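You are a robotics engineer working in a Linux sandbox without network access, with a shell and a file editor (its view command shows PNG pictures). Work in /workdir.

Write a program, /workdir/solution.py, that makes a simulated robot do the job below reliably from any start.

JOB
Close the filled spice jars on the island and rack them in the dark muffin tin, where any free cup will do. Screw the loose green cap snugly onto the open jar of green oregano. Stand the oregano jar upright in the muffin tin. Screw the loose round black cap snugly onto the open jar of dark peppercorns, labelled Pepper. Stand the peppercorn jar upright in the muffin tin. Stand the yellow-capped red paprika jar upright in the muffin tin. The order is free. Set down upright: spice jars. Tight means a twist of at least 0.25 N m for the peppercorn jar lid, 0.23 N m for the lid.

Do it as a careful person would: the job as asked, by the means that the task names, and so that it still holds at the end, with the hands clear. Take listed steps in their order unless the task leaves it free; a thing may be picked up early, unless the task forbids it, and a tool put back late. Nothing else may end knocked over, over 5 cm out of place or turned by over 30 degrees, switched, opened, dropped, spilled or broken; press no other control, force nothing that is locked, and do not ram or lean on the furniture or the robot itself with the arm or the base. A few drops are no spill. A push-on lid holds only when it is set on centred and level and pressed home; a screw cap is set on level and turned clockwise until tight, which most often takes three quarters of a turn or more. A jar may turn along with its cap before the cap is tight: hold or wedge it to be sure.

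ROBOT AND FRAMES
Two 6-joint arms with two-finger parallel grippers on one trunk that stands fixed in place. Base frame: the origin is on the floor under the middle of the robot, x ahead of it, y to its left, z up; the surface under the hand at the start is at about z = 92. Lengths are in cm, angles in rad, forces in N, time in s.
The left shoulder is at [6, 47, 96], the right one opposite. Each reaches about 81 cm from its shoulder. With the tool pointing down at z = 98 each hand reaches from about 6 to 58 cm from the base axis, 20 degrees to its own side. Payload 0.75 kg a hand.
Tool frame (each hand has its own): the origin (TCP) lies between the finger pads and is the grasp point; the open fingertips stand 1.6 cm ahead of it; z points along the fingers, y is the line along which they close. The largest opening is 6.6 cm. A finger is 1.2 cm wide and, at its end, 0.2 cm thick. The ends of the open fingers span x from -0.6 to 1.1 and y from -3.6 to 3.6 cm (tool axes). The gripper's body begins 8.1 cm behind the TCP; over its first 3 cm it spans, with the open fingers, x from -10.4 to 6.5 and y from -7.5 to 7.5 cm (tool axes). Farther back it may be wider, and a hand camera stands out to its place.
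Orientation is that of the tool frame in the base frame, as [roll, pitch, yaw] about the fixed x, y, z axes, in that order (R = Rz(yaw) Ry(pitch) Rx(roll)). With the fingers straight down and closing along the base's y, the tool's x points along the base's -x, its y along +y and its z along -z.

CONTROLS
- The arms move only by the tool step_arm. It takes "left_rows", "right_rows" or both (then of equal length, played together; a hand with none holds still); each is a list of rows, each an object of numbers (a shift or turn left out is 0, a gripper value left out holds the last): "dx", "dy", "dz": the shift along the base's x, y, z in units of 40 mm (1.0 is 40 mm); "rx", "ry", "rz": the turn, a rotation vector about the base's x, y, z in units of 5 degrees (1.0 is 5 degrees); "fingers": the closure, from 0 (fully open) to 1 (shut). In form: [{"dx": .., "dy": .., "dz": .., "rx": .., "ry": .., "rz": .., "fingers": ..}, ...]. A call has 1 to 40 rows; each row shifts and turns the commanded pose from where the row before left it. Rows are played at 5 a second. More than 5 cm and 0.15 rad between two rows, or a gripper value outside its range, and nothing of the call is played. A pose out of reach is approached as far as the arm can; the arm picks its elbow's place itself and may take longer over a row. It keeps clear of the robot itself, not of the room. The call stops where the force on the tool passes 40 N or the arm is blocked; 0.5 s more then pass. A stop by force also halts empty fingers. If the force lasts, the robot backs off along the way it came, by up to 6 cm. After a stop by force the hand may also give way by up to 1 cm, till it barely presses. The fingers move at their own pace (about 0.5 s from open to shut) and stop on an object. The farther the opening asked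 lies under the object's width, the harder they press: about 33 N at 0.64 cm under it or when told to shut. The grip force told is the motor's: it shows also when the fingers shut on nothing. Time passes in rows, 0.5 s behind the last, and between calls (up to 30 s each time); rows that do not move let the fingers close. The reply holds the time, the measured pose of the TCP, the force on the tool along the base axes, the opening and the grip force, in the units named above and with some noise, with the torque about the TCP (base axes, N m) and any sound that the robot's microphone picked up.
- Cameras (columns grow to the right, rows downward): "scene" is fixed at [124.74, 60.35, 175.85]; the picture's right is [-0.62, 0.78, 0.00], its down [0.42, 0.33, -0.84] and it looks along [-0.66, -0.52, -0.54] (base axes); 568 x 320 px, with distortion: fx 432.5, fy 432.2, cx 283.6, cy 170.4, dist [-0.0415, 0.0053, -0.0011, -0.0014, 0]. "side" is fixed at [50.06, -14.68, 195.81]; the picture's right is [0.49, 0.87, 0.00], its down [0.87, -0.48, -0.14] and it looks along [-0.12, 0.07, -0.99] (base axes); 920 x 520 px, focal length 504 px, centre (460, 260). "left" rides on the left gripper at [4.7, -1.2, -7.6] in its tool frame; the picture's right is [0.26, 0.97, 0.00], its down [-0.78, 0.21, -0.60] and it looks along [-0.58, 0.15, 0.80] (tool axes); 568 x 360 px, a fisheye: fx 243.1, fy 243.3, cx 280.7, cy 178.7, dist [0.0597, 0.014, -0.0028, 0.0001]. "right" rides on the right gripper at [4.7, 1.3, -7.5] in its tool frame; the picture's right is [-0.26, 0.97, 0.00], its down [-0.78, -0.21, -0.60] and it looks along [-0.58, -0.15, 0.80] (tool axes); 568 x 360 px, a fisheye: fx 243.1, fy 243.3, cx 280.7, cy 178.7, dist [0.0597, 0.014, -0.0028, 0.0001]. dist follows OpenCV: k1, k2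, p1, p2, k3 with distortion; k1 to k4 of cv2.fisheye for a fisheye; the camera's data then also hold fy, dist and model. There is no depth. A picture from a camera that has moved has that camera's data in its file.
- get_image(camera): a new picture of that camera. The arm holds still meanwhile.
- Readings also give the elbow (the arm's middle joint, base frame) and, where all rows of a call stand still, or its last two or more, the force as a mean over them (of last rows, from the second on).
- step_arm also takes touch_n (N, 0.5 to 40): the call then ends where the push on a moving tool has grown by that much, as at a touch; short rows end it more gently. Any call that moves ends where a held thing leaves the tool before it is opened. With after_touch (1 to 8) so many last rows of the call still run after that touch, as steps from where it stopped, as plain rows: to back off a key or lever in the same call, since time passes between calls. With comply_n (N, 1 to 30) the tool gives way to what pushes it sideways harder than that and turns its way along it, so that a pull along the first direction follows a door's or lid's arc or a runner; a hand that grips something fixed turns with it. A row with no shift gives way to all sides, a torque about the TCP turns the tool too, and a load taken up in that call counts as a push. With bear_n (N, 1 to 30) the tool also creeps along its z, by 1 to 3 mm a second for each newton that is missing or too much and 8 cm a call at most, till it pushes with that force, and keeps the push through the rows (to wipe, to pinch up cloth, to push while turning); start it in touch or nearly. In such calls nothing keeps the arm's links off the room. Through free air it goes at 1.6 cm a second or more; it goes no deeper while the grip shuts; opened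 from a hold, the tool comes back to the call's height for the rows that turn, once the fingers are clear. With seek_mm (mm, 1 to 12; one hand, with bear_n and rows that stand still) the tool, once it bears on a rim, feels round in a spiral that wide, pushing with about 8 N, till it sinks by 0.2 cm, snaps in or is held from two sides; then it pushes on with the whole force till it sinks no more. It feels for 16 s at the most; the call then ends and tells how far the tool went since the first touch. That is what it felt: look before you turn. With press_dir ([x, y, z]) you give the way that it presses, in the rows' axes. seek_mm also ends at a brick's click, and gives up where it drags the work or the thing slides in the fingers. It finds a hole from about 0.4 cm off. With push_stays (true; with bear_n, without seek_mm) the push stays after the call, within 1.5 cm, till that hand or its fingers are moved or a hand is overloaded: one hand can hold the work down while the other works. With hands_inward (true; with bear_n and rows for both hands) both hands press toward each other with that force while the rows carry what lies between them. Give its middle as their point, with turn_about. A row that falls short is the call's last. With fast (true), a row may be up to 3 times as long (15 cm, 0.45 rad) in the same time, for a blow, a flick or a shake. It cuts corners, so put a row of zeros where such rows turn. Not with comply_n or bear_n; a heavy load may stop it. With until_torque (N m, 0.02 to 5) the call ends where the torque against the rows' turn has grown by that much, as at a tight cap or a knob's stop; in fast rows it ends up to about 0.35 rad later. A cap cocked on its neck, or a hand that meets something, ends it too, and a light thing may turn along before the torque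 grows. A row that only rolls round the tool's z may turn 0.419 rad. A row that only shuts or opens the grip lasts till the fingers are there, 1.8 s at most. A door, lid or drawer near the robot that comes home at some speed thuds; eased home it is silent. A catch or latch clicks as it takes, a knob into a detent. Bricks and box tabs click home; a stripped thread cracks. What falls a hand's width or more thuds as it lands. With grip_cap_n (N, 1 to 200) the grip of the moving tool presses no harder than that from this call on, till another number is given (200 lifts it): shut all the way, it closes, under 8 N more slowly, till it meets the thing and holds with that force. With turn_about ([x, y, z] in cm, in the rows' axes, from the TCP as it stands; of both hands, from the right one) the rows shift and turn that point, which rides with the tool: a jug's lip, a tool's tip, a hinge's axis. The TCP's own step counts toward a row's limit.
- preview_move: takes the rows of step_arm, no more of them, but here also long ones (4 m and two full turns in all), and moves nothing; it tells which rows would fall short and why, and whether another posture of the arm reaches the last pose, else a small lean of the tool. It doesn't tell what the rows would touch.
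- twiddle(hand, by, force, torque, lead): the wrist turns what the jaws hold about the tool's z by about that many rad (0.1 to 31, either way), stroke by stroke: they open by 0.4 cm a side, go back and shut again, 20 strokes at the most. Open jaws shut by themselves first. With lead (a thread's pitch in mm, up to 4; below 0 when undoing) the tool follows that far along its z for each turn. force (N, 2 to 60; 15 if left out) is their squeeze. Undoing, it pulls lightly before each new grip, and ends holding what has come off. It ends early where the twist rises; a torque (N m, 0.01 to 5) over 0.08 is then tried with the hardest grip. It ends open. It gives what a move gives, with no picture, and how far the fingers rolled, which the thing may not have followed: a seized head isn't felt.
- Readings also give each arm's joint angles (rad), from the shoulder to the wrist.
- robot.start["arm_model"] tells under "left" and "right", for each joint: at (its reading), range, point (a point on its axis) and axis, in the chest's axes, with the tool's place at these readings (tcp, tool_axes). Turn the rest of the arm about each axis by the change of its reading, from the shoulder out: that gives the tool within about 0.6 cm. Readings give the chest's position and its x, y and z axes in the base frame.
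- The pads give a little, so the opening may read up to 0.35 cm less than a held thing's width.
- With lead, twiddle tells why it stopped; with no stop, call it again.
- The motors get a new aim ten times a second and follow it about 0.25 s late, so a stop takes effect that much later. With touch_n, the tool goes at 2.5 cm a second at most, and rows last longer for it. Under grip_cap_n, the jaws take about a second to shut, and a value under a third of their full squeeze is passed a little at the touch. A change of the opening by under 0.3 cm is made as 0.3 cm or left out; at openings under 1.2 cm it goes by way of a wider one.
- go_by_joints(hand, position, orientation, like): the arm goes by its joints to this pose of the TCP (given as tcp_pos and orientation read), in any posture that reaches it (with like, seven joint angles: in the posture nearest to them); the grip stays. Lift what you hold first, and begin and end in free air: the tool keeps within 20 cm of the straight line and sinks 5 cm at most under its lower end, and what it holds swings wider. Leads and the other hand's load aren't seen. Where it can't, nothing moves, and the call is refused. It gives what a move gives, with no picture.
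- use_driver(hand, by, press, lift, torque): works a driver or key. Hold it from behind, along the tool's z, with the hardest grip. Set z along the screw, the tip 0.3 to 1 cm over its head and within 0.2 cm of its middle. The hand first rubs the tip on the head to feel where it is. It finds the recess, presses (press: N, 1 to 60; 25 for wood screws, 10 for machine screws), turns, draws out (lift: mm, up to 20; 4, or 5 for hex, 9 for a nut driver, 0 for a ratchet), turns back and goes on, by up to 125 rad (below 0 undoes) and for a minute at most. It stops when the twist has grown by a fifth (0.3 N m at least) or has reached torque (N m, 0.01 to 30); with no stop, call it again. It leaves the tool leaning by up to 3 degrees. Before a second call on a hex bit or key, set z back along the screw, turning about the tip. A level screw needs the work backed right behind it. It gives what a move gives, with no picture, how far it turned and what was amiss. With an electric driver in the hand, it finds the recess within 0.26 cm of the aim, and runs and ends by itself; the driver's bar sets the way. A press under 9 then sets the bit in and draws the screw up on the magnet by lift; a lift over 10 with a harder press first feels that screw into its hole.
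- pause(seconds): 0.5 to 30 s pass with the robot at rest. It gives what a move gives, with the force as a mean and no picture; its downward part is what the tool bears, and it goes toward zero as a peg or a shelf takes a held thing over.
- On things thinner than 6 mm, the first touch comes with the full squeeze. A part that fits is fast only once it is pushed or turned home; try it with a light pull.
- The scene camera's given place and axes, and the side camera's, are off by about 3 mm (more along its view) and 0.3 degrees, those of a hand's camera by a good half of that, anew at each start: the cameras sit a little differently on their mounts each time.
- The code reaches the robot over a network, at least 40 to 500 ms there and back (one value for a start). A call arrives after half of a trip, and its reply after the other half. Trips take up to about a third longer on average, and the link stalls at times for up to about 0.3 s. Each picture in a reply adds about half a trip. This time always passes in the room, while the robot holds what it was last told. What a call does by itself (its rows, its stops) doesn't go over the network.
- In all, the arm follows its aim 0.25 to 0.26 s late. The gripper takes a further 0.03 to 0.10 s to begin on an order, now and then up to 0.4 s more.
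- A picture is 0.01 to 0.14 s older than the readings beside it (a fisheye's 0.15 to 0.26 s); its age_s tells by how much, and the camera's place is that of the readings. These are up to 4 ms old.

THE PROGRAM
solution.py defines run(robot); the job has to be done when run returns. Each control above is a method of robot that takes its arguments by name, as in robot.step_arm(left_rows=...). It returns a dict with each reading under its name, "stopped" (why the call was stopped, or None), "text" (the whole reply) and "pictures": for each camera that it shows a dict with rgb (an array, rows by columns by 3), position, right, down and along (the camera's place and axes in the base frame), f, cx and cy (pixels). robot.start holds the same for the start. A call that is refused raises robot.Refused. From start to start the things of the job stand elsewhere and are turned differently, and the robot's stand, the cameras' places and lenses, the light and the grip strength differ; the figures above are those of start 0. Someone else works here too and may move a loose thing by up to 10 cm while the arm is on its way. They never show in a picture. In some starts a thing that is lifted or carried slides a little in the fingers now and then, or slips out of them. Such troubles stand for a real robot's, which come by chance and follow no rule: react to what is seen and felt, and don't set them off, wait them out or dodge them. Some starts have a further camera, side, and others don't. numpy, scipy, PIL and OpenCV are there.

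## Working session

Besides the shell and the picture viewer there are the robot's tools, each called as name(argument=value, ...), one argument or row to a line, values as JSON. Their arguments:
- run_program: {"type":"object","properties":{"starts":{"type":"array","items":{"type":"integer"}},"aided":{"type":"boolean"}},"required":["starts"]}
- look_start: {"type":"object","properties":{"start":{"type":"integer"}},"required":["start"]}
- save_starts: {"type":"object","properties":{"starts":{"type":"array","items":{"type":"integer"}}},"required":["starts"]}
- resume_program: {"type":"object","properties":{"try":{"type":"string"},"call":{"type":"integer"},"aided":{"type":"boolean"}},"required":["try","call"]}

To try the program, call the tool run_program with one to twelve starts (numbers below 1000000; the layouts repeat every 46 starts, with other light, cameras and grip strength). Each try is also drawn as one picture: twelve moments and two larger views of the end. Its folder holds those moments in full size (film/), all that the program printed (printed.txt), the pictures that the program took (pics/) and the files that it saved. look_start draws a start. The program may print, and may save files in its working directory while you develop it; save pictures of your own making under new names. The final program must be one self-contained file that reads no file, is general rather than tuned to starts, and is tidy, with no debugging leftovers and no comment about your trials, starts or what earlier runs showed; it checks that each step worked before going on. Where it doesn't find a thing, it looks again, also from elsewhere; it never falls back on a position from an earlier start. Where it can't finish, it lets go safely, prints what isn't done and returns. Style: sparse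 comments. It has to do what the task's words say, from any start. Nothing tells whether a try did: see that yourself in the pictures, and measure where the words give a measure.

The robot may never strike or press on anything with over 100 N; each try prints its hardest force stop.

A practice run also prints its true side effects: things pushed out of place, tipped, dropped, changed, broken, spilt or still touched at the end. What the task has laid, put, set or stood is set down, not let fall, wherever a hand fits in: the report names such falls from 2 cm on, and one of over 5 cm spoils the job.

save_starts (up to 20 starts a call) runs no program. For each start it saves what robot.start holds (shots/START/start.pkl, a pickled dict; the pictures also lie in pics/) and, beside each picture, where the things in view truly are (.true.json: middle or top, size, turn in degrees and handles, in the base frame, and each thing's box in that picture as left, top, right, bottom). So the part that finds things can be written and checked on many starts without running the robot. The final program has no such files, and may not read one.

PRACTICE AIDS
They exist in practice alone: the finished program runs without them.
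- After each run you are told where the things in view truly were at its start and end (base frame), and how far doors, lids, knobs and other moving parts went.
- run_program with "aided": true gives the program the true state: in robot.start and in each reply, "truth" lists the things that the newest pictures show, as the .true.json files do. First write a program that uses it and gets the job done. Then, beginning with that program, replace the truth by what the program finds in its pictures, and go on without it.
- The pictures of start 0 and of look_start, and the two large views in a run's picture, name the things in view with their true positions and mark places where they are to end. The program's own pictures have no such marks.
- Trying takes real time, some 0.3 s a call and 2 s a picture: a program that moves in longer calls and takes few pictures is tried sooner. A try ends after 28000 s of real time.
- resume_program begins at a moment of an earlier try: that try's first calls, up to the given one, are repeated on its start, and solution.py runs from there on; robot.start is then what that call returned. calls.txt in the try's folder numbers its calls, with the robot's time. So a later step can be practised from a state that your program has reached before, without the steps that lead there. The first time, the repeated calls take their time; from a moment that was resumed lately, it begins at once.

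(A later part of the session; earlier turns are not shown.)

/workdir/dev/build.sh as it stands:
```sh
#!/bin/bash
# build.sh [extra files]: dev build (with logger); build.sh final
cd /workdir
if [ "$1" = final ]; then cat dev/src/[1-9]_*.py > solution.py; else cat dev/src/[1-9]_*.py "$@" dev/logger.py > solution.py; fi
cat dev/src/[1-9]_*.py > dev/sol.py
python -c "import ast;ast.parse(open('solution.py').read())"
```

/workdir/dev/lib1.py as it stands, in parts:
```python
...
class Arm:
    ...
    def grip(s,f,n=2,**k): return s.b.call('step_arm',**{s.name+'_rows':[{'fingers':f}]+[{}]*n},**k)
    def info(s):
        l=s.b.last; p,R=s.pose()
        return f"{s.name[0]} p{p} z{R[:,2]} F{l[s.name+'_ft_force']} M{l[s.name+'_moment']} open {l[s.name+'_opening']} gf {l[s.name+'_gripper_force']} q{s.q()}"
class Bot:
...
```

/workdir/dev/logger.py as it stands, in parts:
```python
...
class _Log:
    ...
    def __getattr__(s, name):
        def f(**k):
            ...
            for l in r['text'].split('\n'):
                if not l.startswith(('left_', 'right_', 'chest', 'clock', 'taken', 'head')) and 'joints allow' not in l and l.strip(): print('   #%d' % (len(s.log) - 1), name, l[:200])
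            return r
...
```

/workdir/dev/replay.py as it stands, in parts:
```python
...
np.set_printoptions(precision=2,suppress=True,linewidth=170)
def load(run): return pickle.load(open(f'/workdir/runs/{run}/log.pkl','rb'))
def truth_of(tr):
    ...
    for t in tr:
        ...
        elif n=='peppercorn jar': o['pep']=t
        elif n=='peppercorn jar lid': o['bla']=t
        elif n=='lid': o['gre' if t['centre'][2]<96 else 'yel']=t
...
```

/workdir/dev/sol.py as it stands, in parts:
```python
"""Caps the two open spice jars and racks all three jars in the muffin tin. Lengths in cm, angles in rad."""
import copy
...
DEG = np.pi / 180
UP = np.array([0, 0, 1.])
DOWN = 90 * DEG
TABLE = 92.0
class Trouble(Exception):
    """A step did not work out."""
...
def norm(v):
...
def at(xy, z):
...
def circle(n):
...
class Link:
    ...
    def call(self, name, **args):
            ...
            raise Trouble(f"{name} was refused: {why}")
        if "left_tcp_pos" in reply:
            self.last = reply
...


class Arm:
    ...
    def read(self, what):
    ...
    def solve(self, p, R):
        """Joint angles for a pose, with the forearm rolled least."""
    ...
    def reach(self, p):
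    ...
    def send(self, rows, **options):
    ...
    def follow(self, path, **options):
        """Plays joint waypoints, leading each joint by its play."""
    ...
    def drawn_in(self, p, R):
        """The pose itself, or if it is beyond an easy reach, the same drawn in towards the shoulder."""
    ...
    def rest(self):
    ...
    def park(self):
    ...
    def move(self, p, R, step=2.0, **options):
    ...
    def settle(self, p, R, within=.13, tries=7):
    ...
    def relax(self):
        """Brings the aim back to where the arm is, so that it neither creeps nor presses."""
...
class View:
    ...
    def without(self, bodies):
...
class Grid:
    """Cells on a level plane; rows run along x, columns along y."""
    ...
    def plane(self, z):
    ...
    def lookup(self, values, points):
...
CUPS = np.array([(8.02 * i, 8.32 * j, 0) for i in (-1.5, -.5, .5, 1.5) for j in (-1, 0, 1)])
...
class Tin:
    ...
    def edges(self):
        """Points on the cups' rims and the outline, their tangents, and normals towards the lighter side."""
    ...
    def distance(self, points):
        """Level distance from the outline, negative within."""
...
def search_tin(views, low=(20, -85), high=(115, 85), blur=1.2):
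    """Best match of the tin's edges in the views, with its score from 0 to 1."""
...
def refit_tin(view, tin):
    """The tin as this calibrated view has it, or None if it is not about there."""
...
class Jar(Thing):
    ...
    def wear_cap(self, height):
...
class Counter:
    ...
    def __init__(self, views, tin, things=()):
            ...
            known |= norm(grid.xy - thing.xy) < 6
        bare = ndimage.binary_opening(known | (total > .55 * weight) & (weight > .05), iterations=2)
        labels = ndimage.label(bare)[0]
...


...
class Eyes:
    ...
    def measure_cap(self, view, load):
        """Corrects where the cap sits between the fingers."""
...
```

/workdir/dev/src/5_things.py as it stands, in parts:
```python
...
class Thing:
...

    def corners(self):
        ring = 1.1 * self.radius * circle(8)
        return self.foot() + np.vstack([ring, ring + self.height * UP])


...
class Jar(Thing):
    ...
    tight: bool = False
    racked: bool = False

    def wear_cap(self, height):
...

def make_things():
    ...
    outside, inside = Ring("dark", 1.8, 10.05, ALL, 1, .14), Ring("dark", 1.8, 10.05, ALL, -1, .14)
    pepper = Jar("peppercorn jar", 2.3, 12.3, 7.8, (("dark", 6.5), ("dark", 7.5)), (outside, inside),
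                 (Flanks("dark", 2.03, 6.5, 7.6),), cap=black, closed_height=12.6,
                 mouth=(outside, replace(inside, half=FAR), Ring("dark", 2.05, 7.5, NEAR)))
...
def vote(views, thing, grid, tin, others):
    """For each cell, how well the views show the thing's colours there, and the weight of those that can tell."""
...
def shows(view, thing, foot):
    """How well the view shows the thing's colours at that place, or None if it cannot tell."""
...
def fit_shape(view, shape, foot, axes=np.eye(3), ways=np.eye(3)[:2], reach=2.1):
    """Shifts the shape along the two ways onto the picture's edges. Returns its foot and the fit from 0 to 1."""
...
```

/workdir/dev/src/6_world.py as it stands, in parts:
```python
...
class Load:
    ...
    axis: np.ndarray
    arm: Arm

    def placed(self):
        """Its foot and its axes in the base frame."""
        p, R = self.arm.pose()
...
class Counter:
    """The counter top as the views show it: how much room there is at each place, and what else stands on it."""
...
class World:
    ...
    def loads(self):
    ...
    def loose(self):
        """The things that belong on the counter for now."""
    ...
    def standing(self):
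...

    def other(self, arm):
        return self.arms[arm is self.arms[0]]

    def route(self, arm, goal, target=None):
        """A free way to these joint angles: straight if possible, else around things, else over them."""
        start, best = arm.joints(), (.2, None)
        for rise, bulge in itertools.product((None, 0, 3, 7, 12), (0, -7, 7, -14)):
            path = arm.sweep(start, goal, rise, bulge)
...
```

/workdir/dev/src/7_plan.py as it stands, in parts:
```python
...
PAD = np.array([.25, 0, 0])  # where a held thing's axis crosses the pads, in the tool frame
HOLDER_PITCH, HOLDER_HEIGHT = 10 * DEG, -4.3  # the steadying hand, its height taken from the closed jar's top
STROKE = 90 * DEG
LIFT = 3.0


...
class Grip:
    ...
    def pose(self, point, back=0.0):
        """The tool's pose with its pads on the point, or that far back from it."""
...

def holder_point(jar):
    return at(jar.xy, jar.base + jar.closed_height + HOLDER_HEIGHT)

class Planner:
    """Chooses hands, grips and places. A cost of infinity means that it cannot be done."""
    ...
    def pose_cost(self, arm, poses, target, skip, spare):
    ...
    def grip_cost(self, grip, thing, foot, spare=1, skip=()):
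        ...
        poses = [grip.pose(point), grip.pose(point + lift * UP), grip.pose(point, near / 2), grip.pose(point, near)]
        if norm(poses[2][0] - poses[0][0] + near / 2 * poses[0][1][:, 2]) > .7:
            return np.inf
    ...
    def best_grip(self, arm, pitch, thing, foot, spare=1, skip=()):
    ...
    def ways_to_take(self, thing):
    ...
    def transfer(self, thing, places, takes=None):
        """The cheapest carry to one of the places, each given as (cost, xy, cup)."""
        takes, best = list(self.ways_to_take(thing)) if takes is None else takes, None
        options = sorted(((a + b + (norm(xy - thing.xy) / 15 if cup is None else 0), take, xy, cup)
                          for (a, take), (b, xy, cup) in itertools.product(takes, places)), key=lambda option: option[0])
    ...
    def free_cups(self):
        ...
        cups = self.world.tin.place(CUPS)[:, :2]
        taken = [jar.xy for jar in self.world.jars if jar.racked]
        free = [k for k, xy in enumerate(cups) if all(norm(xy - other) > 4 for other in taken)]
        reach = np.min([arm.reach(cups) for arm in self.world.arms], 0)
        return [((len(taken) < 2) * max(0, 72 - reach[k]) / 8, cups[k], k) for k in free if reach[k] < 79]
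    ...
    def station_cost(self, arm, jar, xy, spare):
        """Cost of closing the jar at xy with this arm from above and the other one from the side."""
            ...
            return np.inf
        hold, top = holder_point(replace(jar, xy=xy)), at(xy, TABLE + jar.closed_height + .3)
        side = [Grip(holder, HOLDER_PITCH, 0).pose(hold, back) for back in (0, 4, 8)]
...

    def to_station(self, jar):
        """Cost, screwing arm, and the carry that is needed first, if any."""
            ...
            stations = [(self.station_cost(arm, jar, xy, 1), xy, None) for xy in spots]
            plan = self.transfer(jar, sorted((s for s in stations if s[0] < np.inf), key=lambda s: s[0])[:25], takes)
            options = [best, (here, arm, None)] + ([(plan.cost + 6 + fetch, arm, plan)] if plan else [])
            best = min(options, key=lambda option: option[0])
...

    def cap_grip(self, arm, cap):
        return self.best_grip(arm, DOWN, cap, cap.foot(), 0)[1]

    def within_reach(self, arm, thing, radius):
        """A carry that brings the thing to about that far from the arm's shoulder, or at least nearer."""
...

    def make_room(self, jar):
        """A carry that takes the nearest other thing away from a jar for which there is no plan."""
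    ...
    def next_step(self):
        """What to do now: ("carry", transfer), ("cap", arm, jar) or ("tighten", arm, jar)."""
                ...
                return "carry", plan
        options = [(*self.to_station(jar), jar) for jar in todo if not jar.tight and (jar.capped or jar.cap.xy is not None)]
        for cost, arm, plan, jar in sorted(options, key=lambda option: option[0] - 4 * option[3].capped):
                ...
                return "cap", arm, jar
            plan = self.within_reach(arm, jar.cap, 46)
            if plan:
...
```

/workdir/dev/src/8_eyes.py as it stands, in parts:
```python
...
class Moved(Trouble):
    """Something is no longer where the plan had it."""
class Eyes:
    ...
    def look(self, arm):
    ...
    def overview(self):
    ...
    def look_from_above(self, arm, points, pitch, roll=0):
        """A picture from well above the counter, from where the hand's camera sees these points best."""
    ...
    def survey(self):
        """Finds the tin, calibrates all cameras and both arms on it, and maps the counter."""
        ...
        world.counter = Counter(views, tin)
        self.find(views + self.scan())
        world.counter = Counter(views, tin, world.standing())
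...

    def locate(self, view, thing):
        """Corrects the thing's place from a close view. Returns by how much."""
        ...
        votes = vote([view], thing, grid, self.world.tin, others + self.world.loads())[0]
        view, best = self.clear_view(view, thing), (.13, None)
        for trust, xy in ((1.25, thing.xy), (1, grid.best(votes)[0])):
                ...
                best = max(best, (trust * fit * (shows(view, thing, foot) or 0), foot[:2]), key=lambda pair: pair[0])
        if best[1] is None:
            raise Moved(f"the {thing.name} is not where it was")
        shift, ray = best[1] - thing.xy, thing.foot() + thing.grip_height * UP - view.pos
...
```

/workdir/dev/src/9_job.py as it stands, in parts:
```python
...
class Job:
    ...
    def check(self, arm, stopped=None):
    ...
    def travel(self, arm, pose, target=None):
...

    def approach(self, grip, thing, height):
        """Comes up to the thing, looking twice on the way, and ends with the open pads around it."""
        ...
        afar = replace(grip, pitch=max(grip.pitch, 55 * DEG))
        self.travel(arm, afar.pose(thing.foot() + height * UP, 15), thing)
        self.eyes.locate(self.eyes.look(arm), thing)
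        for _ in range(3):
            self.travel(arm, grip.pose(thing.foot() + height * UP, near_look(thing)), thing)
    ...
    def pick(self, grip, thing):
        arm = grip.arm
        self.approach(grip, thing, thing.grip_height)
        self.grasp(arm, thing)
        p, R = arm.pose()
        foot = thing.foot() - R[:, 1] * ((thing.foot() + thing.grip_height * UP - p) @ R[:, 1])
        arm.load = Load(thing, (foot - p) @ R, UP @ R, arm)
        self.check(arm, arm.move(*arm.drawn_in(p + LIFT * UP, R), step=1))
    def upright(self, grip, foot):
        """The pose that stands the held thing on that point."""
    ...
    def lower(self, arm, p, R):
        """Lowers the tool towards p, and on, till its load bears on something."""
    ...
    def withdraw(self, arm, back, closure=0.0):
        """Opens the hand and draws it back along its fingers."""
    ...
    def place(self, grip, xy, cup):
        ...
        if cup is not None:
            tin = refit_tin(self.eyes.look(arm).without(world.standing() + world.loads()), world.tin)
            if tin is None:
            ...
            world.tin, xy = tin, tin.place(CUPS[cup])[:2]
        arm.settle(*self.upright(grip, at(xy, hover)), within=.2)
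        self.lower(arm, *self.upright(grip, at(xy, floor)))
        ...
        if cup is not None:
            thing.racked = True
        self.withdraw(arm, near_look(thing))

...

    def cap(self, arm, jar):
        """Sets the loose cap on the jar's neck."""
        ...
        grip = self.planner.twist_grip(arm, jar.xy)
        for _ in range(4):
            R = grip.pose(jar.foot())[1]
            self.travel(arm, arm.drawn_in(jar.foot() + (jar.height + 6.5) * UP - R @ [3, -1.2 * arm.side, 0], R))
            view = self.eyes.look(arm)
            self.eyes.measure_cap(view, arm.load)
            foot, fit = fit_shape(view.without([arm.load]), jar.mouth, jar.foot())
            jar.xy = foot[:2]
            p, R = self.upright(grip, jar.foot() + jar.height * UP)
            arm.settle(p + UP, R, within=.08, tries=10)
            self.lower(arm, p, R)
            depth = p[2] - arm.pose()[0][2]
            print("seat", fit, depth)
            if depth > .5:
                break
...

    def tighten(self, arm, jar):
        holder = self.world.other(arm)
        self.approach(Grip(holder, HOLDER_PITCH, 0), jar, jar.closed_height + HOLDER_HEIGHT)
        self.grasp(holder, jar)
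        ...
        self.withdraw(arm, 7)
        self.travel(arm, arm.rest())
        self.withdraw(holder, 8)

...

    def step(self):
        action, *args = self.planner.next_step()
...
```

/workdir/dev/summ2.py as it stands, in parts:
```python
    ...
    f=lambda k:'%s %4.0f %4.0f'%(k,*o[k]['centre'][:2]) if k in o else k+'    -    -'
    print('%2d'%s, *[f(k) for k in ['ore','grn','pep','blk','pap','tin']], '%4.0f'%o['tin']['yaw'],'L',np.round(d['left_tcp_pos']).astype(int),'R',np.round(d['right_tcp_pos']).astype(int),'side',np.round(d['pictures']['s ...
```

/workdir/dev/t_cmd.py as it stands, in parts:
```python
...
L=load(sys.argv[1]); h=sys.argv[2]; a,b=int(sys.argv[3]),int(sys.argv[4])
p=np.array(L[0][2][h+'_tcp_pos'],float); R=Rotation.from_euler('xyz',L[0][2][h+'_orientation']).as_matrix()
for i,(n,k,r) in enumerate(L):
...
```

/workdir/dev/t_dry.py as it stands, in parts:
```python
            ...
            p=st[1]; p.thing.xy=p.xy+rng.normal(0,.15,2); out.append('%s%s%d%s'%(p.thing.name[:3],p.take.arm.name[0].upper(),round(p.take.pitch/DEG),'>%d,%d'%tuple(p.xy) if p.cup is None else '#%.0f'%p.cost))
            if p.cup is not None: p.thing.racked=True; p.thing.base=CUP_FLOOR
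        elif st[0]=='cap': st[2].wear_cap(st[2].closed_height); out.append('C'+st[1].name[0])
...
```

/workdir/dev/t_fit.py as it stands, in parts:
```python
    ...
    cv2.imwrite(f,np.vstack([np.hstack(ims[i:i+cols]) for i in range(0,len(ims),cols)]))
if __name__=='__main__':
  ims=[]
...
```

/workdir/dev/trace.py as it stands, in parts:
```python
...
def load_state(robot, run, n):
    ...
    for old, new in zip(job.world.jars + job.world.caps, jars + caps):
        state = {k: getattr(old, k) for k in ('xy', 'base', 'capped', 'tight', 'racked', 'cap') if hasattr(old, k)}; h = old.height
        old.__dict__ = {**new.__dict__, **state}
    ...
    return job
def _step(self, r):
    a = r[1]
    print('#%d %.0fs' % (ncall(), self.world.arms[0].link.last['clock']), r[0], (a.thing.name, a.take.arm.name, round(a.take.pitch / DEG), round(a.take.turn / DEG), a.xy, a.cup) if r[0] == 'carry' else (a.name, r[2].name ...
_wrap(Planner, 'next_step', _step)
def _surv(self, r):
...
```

```bash
cd /workdir; python - <<'EOF'
p='/workdir/dev/src/5_things.py'; s=open(p).read()
s=s.replace('Jar("peppercorn jar", 2.3, 12.3, 7.8,','Jar("peppercorn jar", 2.3, 12.3, 6.6,').replace("closed_height=12.6","closed_height=12.55")
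s=s.replace("    racked: bool = False\n","    cup: int = None\n\n    @property\n    def racked(self):\n        return self.cup is not None\n")
open(p,'w').write(s)

p='/workdir/dev/src/7_plan.py'; s=open(p).read()
s=s.replace("HOLDER_PITCH, HOLDER_HEIGHT = 10 * DEG, -4.3  # the steadying hand, its height taken from the closed jar's top\n","HOLDER_PITCH = 10 * DEG  # of the hand that steadies a jar\n")
a=s.index("def holder_point"); b=s.index("class Planner"); s=s[:a]+s[b:]
s=s.replace("hold, top = holder_point(replace(jar, xy=xy)), at(","hold, top = at(xy, TABLE + jar.grip_height), at(")
s=s.replace("near / 2 * poses[0][1][:, 2]) > .7:","near / 2 * poses[0][1][:, 2]) * abs(np.sin(grip.turn)) > .7:")
s=s.replace('''            plan = self.transfer(jar, sorted((s for s in stations if s[0] < np.inf), key=lambda s: s[0])[:25], takes)
''','''            stations = sorted((s for s in stations if s[0] < np.inf), key=lambda s: s[0] + norm(s[1] - jar.xy) / 10)
            plan = self.transfer(jar, stations[:30], takes)
''')
s=s.replace("norm(xy - thing.xy) / 15 if cup","norm(xy - thing.xy) / 10 if cup")
a=s.index("    def within_reach"); b=s.index("    def make_room")
s=s[:a]+'''    def within_reach(self, arm, cap):
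        """A carry that brings the cap to where this arm can take it from above, or else nearer to there."""
        spots = self.spots(cap, 2)
        places = [(abs(arm.reach(xy) - 48) / 6, xy, None) for xy in spots if arm.reach(xy) < 53
                  and self.best_grip(arm, DOWN, cap, at(xy, TABLE))[1]]
        nearer = [(arm.reach(xy) / 3, xy, None) for xy in spots if arm.reach(xy) < arm.reach(cap.xy) - 4]
        return self.transfer(cap, places) or self.transfer(cap, nearer)

'''+s[b:]
s=s.replace("self.within_reach(arm, jar.cap, 46)","self.within_reach(arm, jar.cap)")
s=s.replace('''        taken = [jar.xy for jar in self.world.jars if jar.racked]
        free = [k for k, xy in enumerate(cups) if all(norm(xy - other) > 4 for other in taken)]
''','''        taken = [jar.cup for jar in self.world.jars if jar.racked]
        free = [k for k in range(len(cups)) if k not in taken]
''')
open(p,'w').write(s)

p='/workdir/dev/src/6_world.py'; s=open(p).read()
s=s.replace('''    def other(self, arm):''','''    def move_tin(self, tin):
        self.tin = tin
        for jar in self.jars:
            if jar.racked:
                jar.xy = tin.place(CUPS[jar.cup])[:2]

    def other(self, arm):''')
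s=s.replace('''    def route(self, arm, goal, target=None):
        """A free way to these joint angles: straight if possible, else around things, else over them."""''','''    def route(self, arm, goal, target=None, rises=(None, 0, 3, 7, 12)):
        """A free way to these joint angles: straight if possible, else around things, else over them."""''')
s=s.replace("itertools.product((None, 0, 3, 7, 12), (0, -7, 7, -14))","itertools.product(rises, (0, -7, 7, -14))")
s=s.replace("    arm: Arm\n\n    def placed","    arm: Arm\n    pitch: float\n\n    def placed")
open(p,'w').write(s)

p='/workdir/dev/src/8_eyes.py'; s=open(p).read()
a=s.index("        self.find(views + self.scan())"); b=s.index("    def locate(")
s=s[:a]+'''        views += self.scan()
        self.find(views)
        world.counter = Counter(views, tin, world.standing())

    def scan(self, places=((20, 80), (-5, 65))):
        """Pictures of the strip of counter between the robot and the tin."""
        views, tin = [], self.world.tin
        for arm in self.world.arms:
            for middle, pitch in places:
                points = Grid((tin.x - 33, -16), (tin.x - 14, 17), 3).plane(TABLE + 3).reshape(-1, 3)
                views.append(self.look_from_above(arm, points + [0, arm.side * middle, 0], pitch))
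            arm.park()
        return views

    def search(self, attempt):
        """Finds the tin and all loose things anew, from other places at each attempt."""
        world = self.world
        views = self.overview() + self.scan((((25, 75), (0, 70)), ((35, 60), (12, 90), (-15, 55)))[attempt % 2])
        bare = [view.without([jar for jar in world.jars if jar.racked]) for view in views]
        if not any(refit_tin(view, world.tin) for view in bare):
            tin = search_tin(bare, world.tin.xy - 36, world.tin.xy + 36)[0]
            tin.yaw += np.pi * round((world.tin.yaw - tin.yaw) / np.pi)
            world.move_tin(next(filter(None, (refit_tin(view, tin) for view in bare[::-1])), world.tin))
        self.find(views)

    def find(self, views):
        """Places all loose things where the views show their colours and their edges."""
        world, grid = self.world, Grid((20, -80), (85, 80), .6)
        allowed = (world.counter.grid.lookup(world.counter.inside, grid.xy) > 1.5) & (world.tin.distance(grid.xy) > 1.5)
        paprika, oregano, pepper = world.jars
        things = [t for t in (paprika, oregano, oregano.cap, pepper, pepper.cap) if t in world.loose()]
        for thing in things:
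            thing.xy = None
        for thing in things:
            votes, best = vote(views, thing, grid, world.tin, world.standing())[0] * allowed, (.05, None)
            for other in world.standing():
                votes[norm(grid.xy - other.xy) < 3.5] = 0
            for _ in range(3):
                xy, score = grid.best(votes)
                votes[norm(grid.xy - xy) < 4] = 0
                if score > .25:
                    near = sorted(views, key=lambda view: norm(view.pos - at(xy, TABLE)))
                    fits = sorted(itertools.islice(filter(None, (self.examine(view, thing, xy) for view in near)), 5),
                                  key=lambda pair: -pair[0])
                    if fits:
                        quality = score * np.mean([fit for fit, _ in fits[:3]])
                        best = max(best, (quality, fits[0][1]), key=lambda pair: pair[0])
            thing.xy = best[1]

    def clear_view(self, view, thing, xy):
        """The view without whatever stands before the thing."""
        nearer = [t for t in self.world.standing() if t is not thing and norm(t.xy - view.pos[:2]) < norm(xy - view.pos[:2])]
        return view.without(nearer + self.world.loads())

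    def examine(self, view, thing, xy):
        """How well the thing fits near xy and where exactly, or None if the view cannot tell."""
        view = self.clear_view(view, thing, xy)
        if shows(view, thing, at(xy, thing.base)) is None:
            return None
        foot, fit = fit_shape(view, thing.shape, at(xy, thing.base))
        return fit * (shows(view, thing, foot) or 0), foot[:2]

    def check_others(self, view, target):
        for thing in self.world.loose():
            if thing is not target and thing.xy is not None and norm(thing.xy - view.pos[:2]) < 30:
                clear = self.clear_view(view, thing, thing.xy)
                shades = [shows(clear, thing, thing.foot() + shift) for shift in circle(5)]
                if None not in shades and max(shades) < .15:
                    raise Moved(f"the {thing.name} is not where it was")

    def check_tin(self, arm):
        """Corrects the tin's place from the hand's camera, or at least makes sure that it is still there."""
        world = self.world
        covering = world.standing() + world.loads()
        tin = refit_tin(self.look(arm).without(covering), world.tin)
        if tin:
            return world.move_tin(tin)
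        for view in self.overview():
            tin = refit_tin(view.without(covering), world.tin)
            if tin and norm(tin.xy - world.tin.xy) < 1.2:
                return
        raise Moved("the muffin tin is not where it was")

'''+s[b:]
a=s.index("        view, best = self.clear_view(view, thing), (.13"); b=s.index("        if best[1] is None:\n            raise Moved")
s=s[:a]+'''        best = .13, None
        for trust, xy in ((1.25, thing.xy), (1, grid.best(votes)[0])):
            fit, xy = self.examine(view, thing, xy) or (0, xy)
            if all(norm(xy - other.xy) > 2.5 for other in others):
                best = max(best, (trust * fit, xy), key=lambda pair: pair[0])
'''+s[b:]
open(p,'w').write(s)

p='/workdir/dev/src/9_job.py'; s=open(p).read()
s=s.replace('''        self.eyes.locate(self.eyes.look(arm), thing)
        for _ in range(3):''','''        view = self.eyes.look(arm)
        self.eyes.locate(view, thing)
        self.eyes.check_others(view, thing)
        for _ in range(3):''')
s=s.replace("UP @ R, arm)","UP @ R, arm, grip.pitch)")
a=s.index("            tin = refit_tin(self.eyes.look"); b=s.index("        arm.settle(*self.upright(grip, at(xy, hover))")
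s=s[:a]+'''            self.eyes.check_tin(arm)
            xy = world.tin.place(CUPS[cup])[:2]
'''+s[b:]
s=s.replace("            thing.racked = True\n","            thing.cup = cup\n")
s=s.replace("jar, jar.closed_height + HOLDER_HEIGHT)","jar)").replace("self.approach(grip, thing, thing.grip_height)","self.approach(grip, thing)")
s=s.replace("def approach(self, grip, thing, height):","def approach(self, grip, thing):").replace("thing.foot() + height * UP","thing.grip_point()").replace("thing.foot() + thing.grip_height * UP","thing.grip_point()")
s=s.replace('''        for _ in range(4):
            R = grip.pose(jar.foot())[1]
''','''        R = grip.pose(jar.foot())[1]
        self.travel(arm, arm.drawn_in(jar.foot() + (jar.height + 7) * UP + 3 * R[:, 0], R))
        self.eyes.locate(self.eyes.look(arm), jar)
        for _ in range(4):
            R = grip.pose(jar.foot())[1]
''') if False else s
a=s.index("    def step(self):")
s=s[:a]+'''    def rest(self, arm):
        if norm(arm.pose()[0] - arm.rest()[0]) > 4:
            self.check(arm, arm.follow(self.world.route(arm, arm.solve(*arm.rest()), rises=(0, 3, 7))))

    def put_down(self, arm):
        """Sets what the hand holds on the nearest bare place."""
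        load = arm.load
        load.thing.xy = load.placed()[0][:2]
        places = [(0, xy, None) for xy in self.planner.spots(load.thing, 2)]
        plan = self.planner.transfer(load.thing, places, [(0, Grip(arm, load.pitch, 0))])
        if plan is None:
            raise Trouble(f"there is no place for the {load.thing.name}")
        self.place(plan.give, plan.xy, None)

    def clear_hands(self):
        for arm in sorted(self.arms, key=lambda arm: -arm.pose()[0][2]):
            if arm.load:
                arm.relax()
                arm.move(*arm.drawn_in(arm.pose()[0] + 2 * UP, arm.pose()[1]), step=1)
                self.put_down(arm)
            elif arm.pose()[0][2] < TABLE + 17:
                self.withdraw(arm, 7)
            self.rest(arm)

    def step(self):
        action, *args = self.planner.next_step()
        getattr(self, action)(*args)
        for arm in self.arms:
            self.rest(arm)

    def work(self):
        self.eyes.survey()
        setbacks, unsure = 0, False
        while setbacks < 8 and not all(jar.racked for jar in self.world.jars):
            try:
                if unsure:
                    self.clear_hands()
                    self.eyes.search(setbacks)
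                    unsure = False
                self.step()
            except Trouble as why:
                print(f"Setback: {why}.")
                setbacks, unsure = setbacks + 1, True


def run(robot):
    Job(robot).work()
'''
s=s.replace("        self.travel(arm, arm.rest())\n        self.withdraw(holder, 8)","        self.rest(arm)\n        self.withdraw(holder, 8)")
s=s.replace('            print("seat", fit, depth)\n','')
s=s.replace('''            foot, fit = fit_shape(view.without([arm.load]), jar.mouth, jar.foot())
''','''            foot, fit = fit_shape(view.without([arm.load]), jar.mouth, jar.foot())
            if fit < .25:
                raise Moved(f"the mouth of the {jar.name} is not where it was")
''')
open(p,'w').write(s)
p='/workdir/dev/src/5_things.py'; s=open(p).read()
s=s.replace('''    def corners(self):
        ring''','''    def grip_point(self):
        return at(self.xy, self.base + self.grip_height)

    def corners(self):
        ring''')
open(p,'w').write(s)
p='/workdir/dev/src/8_eyes.py'; s=open(p).read()
s=s.replace("thing.foot() + thing.grip_height * UP","thing.grip_point()")
open(p,'w').write(s)
p='/workdir/dev/t_dry.py'; s=open(p).read()
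s=s.replace("p.thing.racked=True","p.thing.cup=p.cup")
open(p,'w').write(s)
p='/workdir/dev/trace.py'; s=open(p).read()
s=s.replace("'racked', ","'cup', ")
open(p,'w').write(s)
EOF
dev/build.sh; python dev/t_dry.py 0 2>&1 | tail -50
```

```text
0 papR36#1 Cl Tl oreL36#1 Cr Tr pepR48#0 1s
1 papR36#4 pepL60>34,-8 blaR54>42,-16 Cr Tr pepL36#1 Cl Tl oreL60#0 7s
2 papL36#2 pepR36>38,-12 blaR66>46,-22 Cr Tr pepL36#1 oreL36>38,-12 greL66>38,-4 Cr Tr oreL36#1 10s
3 papL26#2 oreL60>36,20 Cl Tl oreL36#1 pepR48>38,-12 Cr Tr pepL36#1 1s
4 papL36#2 pepR60>38,-12 blaR54>46,-22 Cr Tr pepL36#1 oreL60>40,14 Cl Tl oreL60#0 5s
5 papL36#1 pepR26>42,16 Cl Tl pepR26#1 oreL60>42,16 Cl Tl oreL60#0 1s
6 papR36#1 oreL60>34,12 Cl Tl oreL36#1 pepR60>42,-16 Cr Tr pepR60#0 1s
7 papL36#1 pepR26>38,-12 blaR66>46,-22 Cr Tr pepL36#2 oreL36>38,-12 greL66>38,-4 Cr Tr oreL36#1 10s
9 papR36#1 oreL60>40,14 Cl Tl oreL36#1 pepR60>42,-16 Cr Tr pepR60#0 1s
10 papR36#1 Cr Tr pepR48#1 oreL60>38,12 greL78>46,20 Cl Tl oreL36#1 2s
11 papR36#1 oreL60>36,20 Cl Tl oreL36#1 pepR60>38,-12 Cr Tr pepR60#0 1s
12 papR36#1 greR54>34,8 Cl Tl oreL36#1 pepR48>38,-12 Cr Tr pepR48#0 2s
13 papL48#1 pepL75>38,12 Cl Tl pepL75#3 Cl Tl oreL60#0 1s
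14 papR48>44,-2 papL36#2 pepL60>40,14 Cl Tl pepL48#2 oreL60>44,18 Cl Tl oreL60#0 1s
15 papR60>36,-10 papL36#1 pepR60>40,-14 blaR78>34,-2 Cr Tr pepL26#1 oreL60>36,10 Cl Tl oreL60#0 7s
16 papR48#4 Cl Tl oreL36#1 Cr Tr pepR60#0 1s
17 papL26#4 blaL78>48,20 Cl Tl pepL36#1 oreL60>38,12 Cl Tl oreL60#0 2s
18 papL48#1 pepL60>38,20 Cl Tl pepL48#1 oreL60>34,24 Cl Tl oreL60#0 1s
19 papR36#1 oreL60>32,20 Cl Tl oreL48#1 pepL60>34,8 Cl Tl pepR60#0 1s
20 papR36#1 oreL60>40,14 greR66>38,6 Cl Tl oreR36#3 pepR36>38,12 blaR66>38,4 Cl Tl pepR36#2 1s
21 papL48#2 pepL60>38,22 Cl Tl pepL48#1 oreL60>34,24 Cl Tl oreL60#0 1s
22 papR60>40,-14 papL36#1 Cl Tl oreL48#1 pepR60>38,-12 blaL66>45,12 blaL66>38,-4 Cr Tr pepL36#1 10s
23 papR26#4 oreL60>38,22 Cl Tl oreL36#1 pepL60>40,14 Cl Tl pepL60#0 1s
24 papR48#2 pepR60>42,-20 Cr Tr pepR48#1 oreR60>38,-12 Cr Tr oreR60#0 1s
25 papR36#1 pepR60>28,-20 Cr Tr pepL26#1 oreL60>36,10 Cl Tl oreL60#0 1s
26 papL36#2 oreL60>38,22 Cl Tl oreL36#1 pepL60>34,8 Cl Tl pepL60#0 1s
27 papR36#3 pepR60>38,-12 blaR66>46,-22 Cr Tr pepL36#1 oreL36>38,-12 greL66>38,-4 Cr Tr oreL36#1 11s
28 papL36#1 pepL60>42,20 Cl Tl pepL48#1 oreL60>34,24 Cl Tl oreL60#0 1s
29 papL36#1 Cl Tl pepR26#1 oreL60>42,20 Cl Tl oreL60#0 1s
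30 papL36#1 Cl Tl oreL48#1 pepR60>40,-14 Cr Tr pepL36#1 1s
31 papL36#1 oreL60>38,22 Cl Tl oreL48#1 pepL48>42,18 Cl Tl pepL26#1 1s
33 papL36#1 pepR60>38,-12 blaR66>46,-22 Cr Tr pepL36#1 oreL36>38,-12 greL66>38,-4 Cr Tr oreL36#1 10s
34 papR48>40,-2 papL36#1 pepL36>38,-12 blaR54>46,-22 Cr Tr pepL36#2 oreL60>40,14 Cl Tl oreL60#0 6s
35 papL60#2 Cl Tl pepL48#1 oreL60>38,22 Cl Tl oreL60#0 1s
37 papR36#1 pepR60>36,-10 Cr Tr pepL36#1 Cl Tl oreL60#0 1s
38 papR36#1 pepL60>40,14 Cl Tl pepL36#1 oreL60>44,18 Cl Tl oreL60#0 1s
39 papR36#1 oreR60>44,-18 Cr Tr oreR48#1 pepR60>38,-22 Cr Tr pepR60#0 1s
40 papR36#1 Cl Tl oreL36#1 blaR78>40,-14 Cr Tr pepL60#0 7s
41 pepL60>45,12 papL36#1 pepR26>38,-12 blaR66>46,-22 Cr Tr pepL36#1 oreL60>38,12 Cl Tl oreL60#0 6s
42 papR26#1 Cl Tl oreL36#1 pepL60>40,14 Cl Tl pepL60#0 1s
43 papR60>40,-14 papL36#2 pepR60>40,-14 blaL54>38,-6 Cr Tr pepR26#1 oreR36>38,-12 greL66>38,-4 Cr Tr oreL36#1 11s
44 papR36#1 pepL36>38,-12 blaR66>46,-22 Cr Tr pepL36#1 oreL36>38,-12 greL66>38,-4 Cr Tr oreL36#1 10s
```

```bash
cd /workdir; python - <<'EOF'
p='/workdir/dev/src/7_plan.py'; s=open(p).read()
s=s.replace("STROKE = 90 * DEG\n","STROKE = 90 * DEG\nSEAT_TURN, FIRST_TURN = 145 * DEG, 190 * DEG  # how the hand is turned as it sets a cap on, and how far it then turns it\n")
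a=s.index("    def to_station"); b=s.index("    def cap_grip")
s=s[:a]+'''    def seat_cost(self, arm, jar, xy, spare):
        """Cost of capping the jar at xy with this arm, and of tightening it there or elsewhere."""
        if not 26 < arm.reach(xy) < 50.5 - spare:
            return np.inf
        top = at(xy, TABLE + jar.closed_height + .6)
        poses = [Grip(arm, DOWN, SEAT_TURN - turn).pose(top) for turn in np.linspace(0, FIRST_TURN, 5)]
        cost = self.pose_cost(arm, poses, None, [jar, jar.cap], spare)
        return cost + min(4, *(self.station_cost(either, jar, xy, spare) for either in self.world.arms))

    def to_close(self, jar):
        """For the next step in closing the jar: its cost, the screwing arm, and the carry that comes first, if any."""
        best, takes = (np.inf, None, None), list(self.ways_to_take(jar))
        cost_at, toll = (self.station_cost, 4) if jar.capped else (self.seat_cost, 8)
        for arm in self.world.arms:
            fetch = 0 if jar.capped or self.cap_grip(arm, jar.cap) else 3 + max(0, arm.reach(jar.cap.xy) - 55) / 5
            best = min(best, (cost_at(arm, jar, jar.xy, 0) + fetch, arm, None), key=lambda option: option[0])
            if best[0] > toll + fetch:
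                spots = sorted(self.spots(jar, 2), key=lambda xy: norm(xy - jar.xy))
                places = ((cost_at(arm, jar, xy, 1.5), xy, None) for xy in spots)
                plan = self.transfer(jar, list(itertools.islice((p for p in places if p[0] < np.inf), 40)), takes)
                if plan:
                    best = min(best, (plan.cost + toll + fetch, arm, plan), key=lambda option: option[0])
        return best

'''+s[b:]
s=s.replace("self.to_station(jar)","self.to_close(jar)")
a=s.index("        spots = self.spots(cap, 2)"); b=s.index("        nearer = ")
s=s[:a]+'''        spots = sorted(self.spots(cap, 2), key=lambda xy: norm(xy - cap.xy))
        near = (xy for xy in spots if arm.reach(xy) < 54 and self.best_grip(arm, DOWN, cap, at(xy, TABLE))[1])
        places = [(abs(arm.reach(xy) - 48) / 6, xy, None) for xy in itertools.islice(near, 15)]
'''+s[b:]
open(p,'w').write(s)

p='/workdir/dev/src/9_job.py'; s=open(p).read()
a=s.index("    def cap(self"); b=s.index("    def tighten")
s=s[:a]+'''    def find_mouth(self, grip, jar):
        """Looks into the jar from straight above, past the held cap, and measures both."""
        arm = grip.arm
        for _ in range(3):
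            R = grip.pose(jar.foot())[1]
            self.travel(arm, arm.drawn_in(jar.foot() + (jar.height + 6.5) * UP - R @ [3, -1.2 * arm.side, 0], R))
            view = self.eyes.look(arm)
            self.eyes.measure_cap(view, arm.load)
            foot, fit = fit_shape(view.without([arm.load]), jar.mouth, jar.foot())
            shift = norm(foot[:2] - jar.xy)
            if fit < .25:
                shift = self.eyes.locate(view, jar) + 1
            else:
                jar.xy = foot[:2]
            if self.planner.seat_cost(arm, jar, jar.xy, -1) == np.inf:
                break
            if shift < 1:
                return
        raise Moved(f"the {jar.name} is not where it was")

    def cap(self, arm, jar):
        """Sets the loose cap on the jar's neck and gives it a first half turn."""
        cap, grip = jar.cap, Grip(arm, DOWN, SEAT_TURN)
        self.pick(self.planner.cap_grip(arm, cap), cap)
        for _ in range(4):
            self.find_mouth(grip, jar)
            p, R = self.upright(grip, jar.foot() + jar.height * UP)
            arm.settle(p + UP, R, within=.08, tries=10)
            self.lower(arm, p, R)
            seated = p[2] - arm.pose()[0][2] > .6
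            arm.relax()
            if seated:
                break
            self.check(arm, arm.move(p + 2 * UP, R, step=.7))
        else:
            raise Trouble(f"the {cap.name} does not go onto the {jar.name}")
        arm.send([{"rz": -1.5}] * round(FIRST_TURN / DEG / 7.5), bear_n=3, until_torque=.2)
        jar.xy = arm.load.placed()[0][:2]
        jar.wear_cap(jar.closed_height + .15)
        self.withdraw(arm, 6)

'''+s[b:]
open(p,'w').write(s)
EOF
dev/build.sh; python dev/t_dry.py 0 2>&1 | tail -50 | awk '{printf "%s | ", $0} NR%2==0{print ""}'
```

```text
0 papR36#1 Cl Tl oreL36#1 Cr Tr pepR48#0 1s | 1 papR36#4 Cl oreL60>34,24 Tl oreL48#1 pepL60>40,14 Cl Tl pepL60#0 1s | 
2 papL36#2 Cl oreL60>38,22 Tl oreL48#1 pepL60>42,16 Cl Tl pepL48#1 1s | 3 papL26#2 oreL60>36,20 Cl Tl oreL36#1 pepR48>38,-12 Cr Tr pepL36#1 1s | 
4 papL36#2 Cl oreL60>38,22 Tl oreL36#1 pepL60>42,16 Cl Tl pepL60#0 1s | 5 papL36#1 Cl oreL60>34,22 Tl oreL48#1 pepL60>38,12 Cl Tl pepL60#0 1s | 
6 papR36#1 Cl oreL60>34,12 Tl oreL36#1 pepR60>42,-16 Cr Tr pepR60#0 1s | 7 papL36#1 greL78>38,12 Cl oreL60>40,18 Tl oreL48#2 pepL60>42,16 Cl Tl pepL48#1 1s | 
9 papR36#1 oreL60>40,14 Cl Tl oreL36#1 pepR60>42,-16 Cr Tr pepR60#0 1s | 10 papR36#1 Cr Tr pepR48#1 oreL60>38,12 greR66>38,4 Cl Tl oreL36#1 1s | 
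11 papR36#1 Cl oreL60>36,20 Tl oreL36#1 pepR60>38,-12 Cr Tr pepR60#0 1s | 12 papR36#1 greR54>34,8 Cl Tl oreL36#1 pepR48>38,-12 Cr Tr pepR48#0 1s | 
13 papL48#1 pepL75>38,12 Cl Tl pepL75#3 Cl Tl oreL60#0 1s | 14 papR48>44,-2 papL36#2 Cl oreL60>34,24 Tl oreL36#1 pepL60>40,14 Cl Tl pepL60#0 1s | 
15 papR60>36,-10 papL36#1 oreL60>40,12 Cl oreL60>34,18 Tl oreL36#1 pepR48>36,12 Cl Tl pepL60#0 2s | 16 papR48#4 Cl Tl oreL36#1 Cr Tr pepR60#0 1s | 
17 papL26#4 blaR54>40,6 Cl Tl pepL36#1 Cl oreL60>42,20 Tl oreL60#0 1s | 18 papL48#1 Cl oreL60>42,20 Tl oreL48#2 Cl pepL60>38,22 Tl pepL60#0 0s | 
19 papR36#1 Cl oreL60>32,20 Tl oreL48#1 pepR60>36,-10 Cr Tr pepR60#0 1s | 20 papR36#1 pepR60>48,-22 Cr pepR60>40,-20 Tr pepR48#1 oreR36>38,-12 Cr Tr oreR60#0 1s | 
21 papL48#2 Cl Cl pepL60>38,22 Tl pepL48#1 oreL60>34,24 Tl oreL60#0 1s | 22 papR60>40,-14 papL36#1 Cl Tl oreL48#1 pepR60>38,-12 blaL66>45,12 blaL66>38,-4 Cr Tr pepL36#1 2s | 
23 papR26#4 Cl oreL60>38,22 Tl oreL36#1 pepL60>40,14 Cl Tl pepL60#0 1s | 24 papR48#2 pepR60>42,-20 Cr Tr pepR48#1 oreR60>38,-12 Cr Tr oreR60#0 1s | 
25 papR36#1 Cr pepR60>28,-20 Tr pepL26#1 oreL60>36,10 Cl Tl oreL60#0 1s | 26 papL36#2 Cl oreL60>38,22 Tl oreL36#1 pepL60>36,10 Cl Tl pepL60#0 1s | 
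27 papR36#3 Cl oreL60>38,22 Tl oreL36#1 pepL60>38,12 Cl Tl pepL60#0 1s | 28 papL36#1 Cl oreL60>38,16 Tl oreL48#1 Cl pepL60>42,20 Tl pepL60#0 0s | 
29 papL36#1 Cl Tl pepR26#1 Cl oreL60>38,22 Tl oreL60#0 0s | 30 papL36#1 Cl Tl oreL48#1 pepR60>40,-14 Cr Tr pepL36#1 1s | 
31 papL36#1 Cl oreL60>38,22 Tl oreL48#1 pepL48>42,18 Cl Tl pepL48#1 1s | 33 papL36#1 Cl oreL60>38,22 Tl oreL36#1 pepL48>38,12 Cl Tl pepL60#0 1s | 
34 papR48>40,-2 papL36#1 Cl oreL60>38,22 Tl oreL36#1 pepL60>42,16 Cl Tl pepL60#0 1s | 35 papL60#2 Cl Tl pepL48#1 Cl oreL60>38,22 Tl oreL60#0 0s | 
37 papR36#1 Cl oreL26>34,-22 Tr oreR48#2 pepR60>36,-10 Cr Tr pepL48#0 1s | 38 papR36#1 Cl oreL60>34,24 Tl oreL36#1 pepL60>40,14 Cl Tl pepL60#0 1s | 
39 papR36#1 Cr pepR60>36,-10 Tr pepR36#2 oreR60>48,-22 Cr oreR60>42,-20 Tr oreR60#0 1s | 40 papR36#1 Cl Tl oreL36#1 blaR78>40,-14 Cr Tr pepL60#0 1s | 
41 Cl oreL60>38,22 Tl oreL36#1 pepL60>40,14 papL36#1 Cl Tl pepL60#0 3s | 42 papR26#1 Cl Tl oreL36#1 pepL60>40,14 Cl Tl pepL60#0 1s | 
43 papR60>40,-14 papL36#1 oreL60>46,22 Cl oreL60>40,20 Tl oreL36#1 pepR36>38,12 Cl Tl pepL48#0 1s | 44 papR36#1 Cl oreL60>38,22 Tl oreL36#1 pepL60>42,16 Cl Tl pepL60#0 1s | 
```

```bash
cd /workdir; sed -i 's/return cost + min(4, \*/return cost + min(7, */' dev/src/7_plan.py
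cat > dev/events.py <<'EOF'
# events.py run...: slips and moves from an aided log
import sys, pickle, numpy as np
from scipy.spatial.transform import Rotation
np.set_printoptions(precision=1,suppress=True,linewidth=170)
def tracks(L):
    cur={}; out=[]
    for n,k,r in L:
        T=[t for t in r.get('truth') or [] if t['name'] in('spice jar','lid','peppercorn jar','peppercorn jar lid','muffin tin')]; now={}
        for t in sorted(T,key=lambda t:min([np.linalg.norm(np.subtract(t['centre'],u['centre'])) for u in cur.values() if u['name']==t['name']] or [99])):
            c=[(np.linalg.norm(np.subtract(t['centre'],u['centre'])),key) for key,u in cur.items() if u['name']==t['name'] and key not in now]
            nn=sum(u['name']==t['name'] for u in {**cur,**now}.values())
            if c and (min(c)[0]<9 or nn>=(2 if t['name'] in('lid','spice jar') else 1)): key=min(c)[1]
            else: key=t['name'][:3]+t['name'][-3:]+'%d'%t['centre'][1]
            now[key]=t
        cur.update(now); out.append(now)
    return out
def events(L):
    TR=tracks(L); last={}; rd=L[0][2]
    for i,((n,k,r),now) in enumerate(zip(L,TR)):
        if 'left_tcp_pos' in r: rd=r
        for key,t in now.items():
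            c=np.array(t['centre'],float); rel=None
            for a in('left','right'):
                p=np.array(rd[a+'_tcp_pos']); R=Rotation.from_euler('xyz',rd[a+'_orientation']).as_matrix()
                if rd[a+'_gripper_force']>5 and np.linalg.norm((c-p)[:2])<4.5 and abs(c[2]-p[2])<8: rel=(a,(c-p)@R)
            if key in last and 'left_tcp_pos' in r:
                j,c0,rel0,t0=last[key]
                if rel and rel0 and rel[0]==rel0[0]:
                    if np.linalg.norm(rel[1]-rel0[1])>.45 or abs(t['tilt']-t0['tilt'])>4: print('  #%d SLIDE'%i,key,rel[0],rel0[1],rel[1],'tilt',t0['tilt'],t['tilt'],'z',c[2],'open',rd[rel[0]+'_opening'])
                elif i-j==1 and (np.linalg.norm(c-c0)>.7 or abs(t.get('tilt',0)-t0.get('tilt',0))>6): print('  #%d %s'%(i,'DROP' if rel0 else 'MOVE'),key,c0,c,'tilt',t0.get('tilt'),t.get('tilt'),'L',np.array(rd['left_tcp_pos']),'R',np.array(rd['right_tcp_pos']))
                elif np.linalg.norm(c-c0)>1.5 and not rel0 and not rel: print('  #%d..%d move'%(j,i),key,c0,c)
            if 'left_tcp_pos' in r or key not in last: last[key]=(i,c,rel,t)
if __name__=='__main__':
    for run in sys.argv[1:]:
        print(run); events(pickle.load(open(f'/workdir/runs/{run}/log.pkl','rb')))
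EOF
python - <<'EOF'
p='/workdir/dev/trace.py'; s=open(p).read()
a=s.index("def _step(self, r):"); b=s.index("_wrap(Planner")
s=s[:a]+'''def _step(self, r):
    a = r[1]
    print('#%d' % ncall(), '%s%s%d%s' % (a.thing.name[:3], a.take.arm.name[0].upper(), round(a.take.pitch / DEG), '>%d,%d' % tuple(a.xy) if a.cup is None else '=%d' % a.cup) if r[0] == 'carry' else r[0][0].upper() + a.name[0] + r[2].name[:3], end=' ')
'''+s[b:]
s+='''
_oinit = Trouble.__init__
def _tinit(self, *a): _oinit(self, *a); print('!#%d' % ncall(), end=' ')
Trouble.__init__ = _tinit
'''
open(p,'w').write(s)
p='/workdir/dev/logger.py'; s=open(p).read()
s=s.replace("and 'joints allow' not in l","and 'joints allow' not in l and 'torque grew' not in l")
open(p,'w').write(s)
EOF
dev/build.sh dev/trace.py
```

```text
(no output)
```

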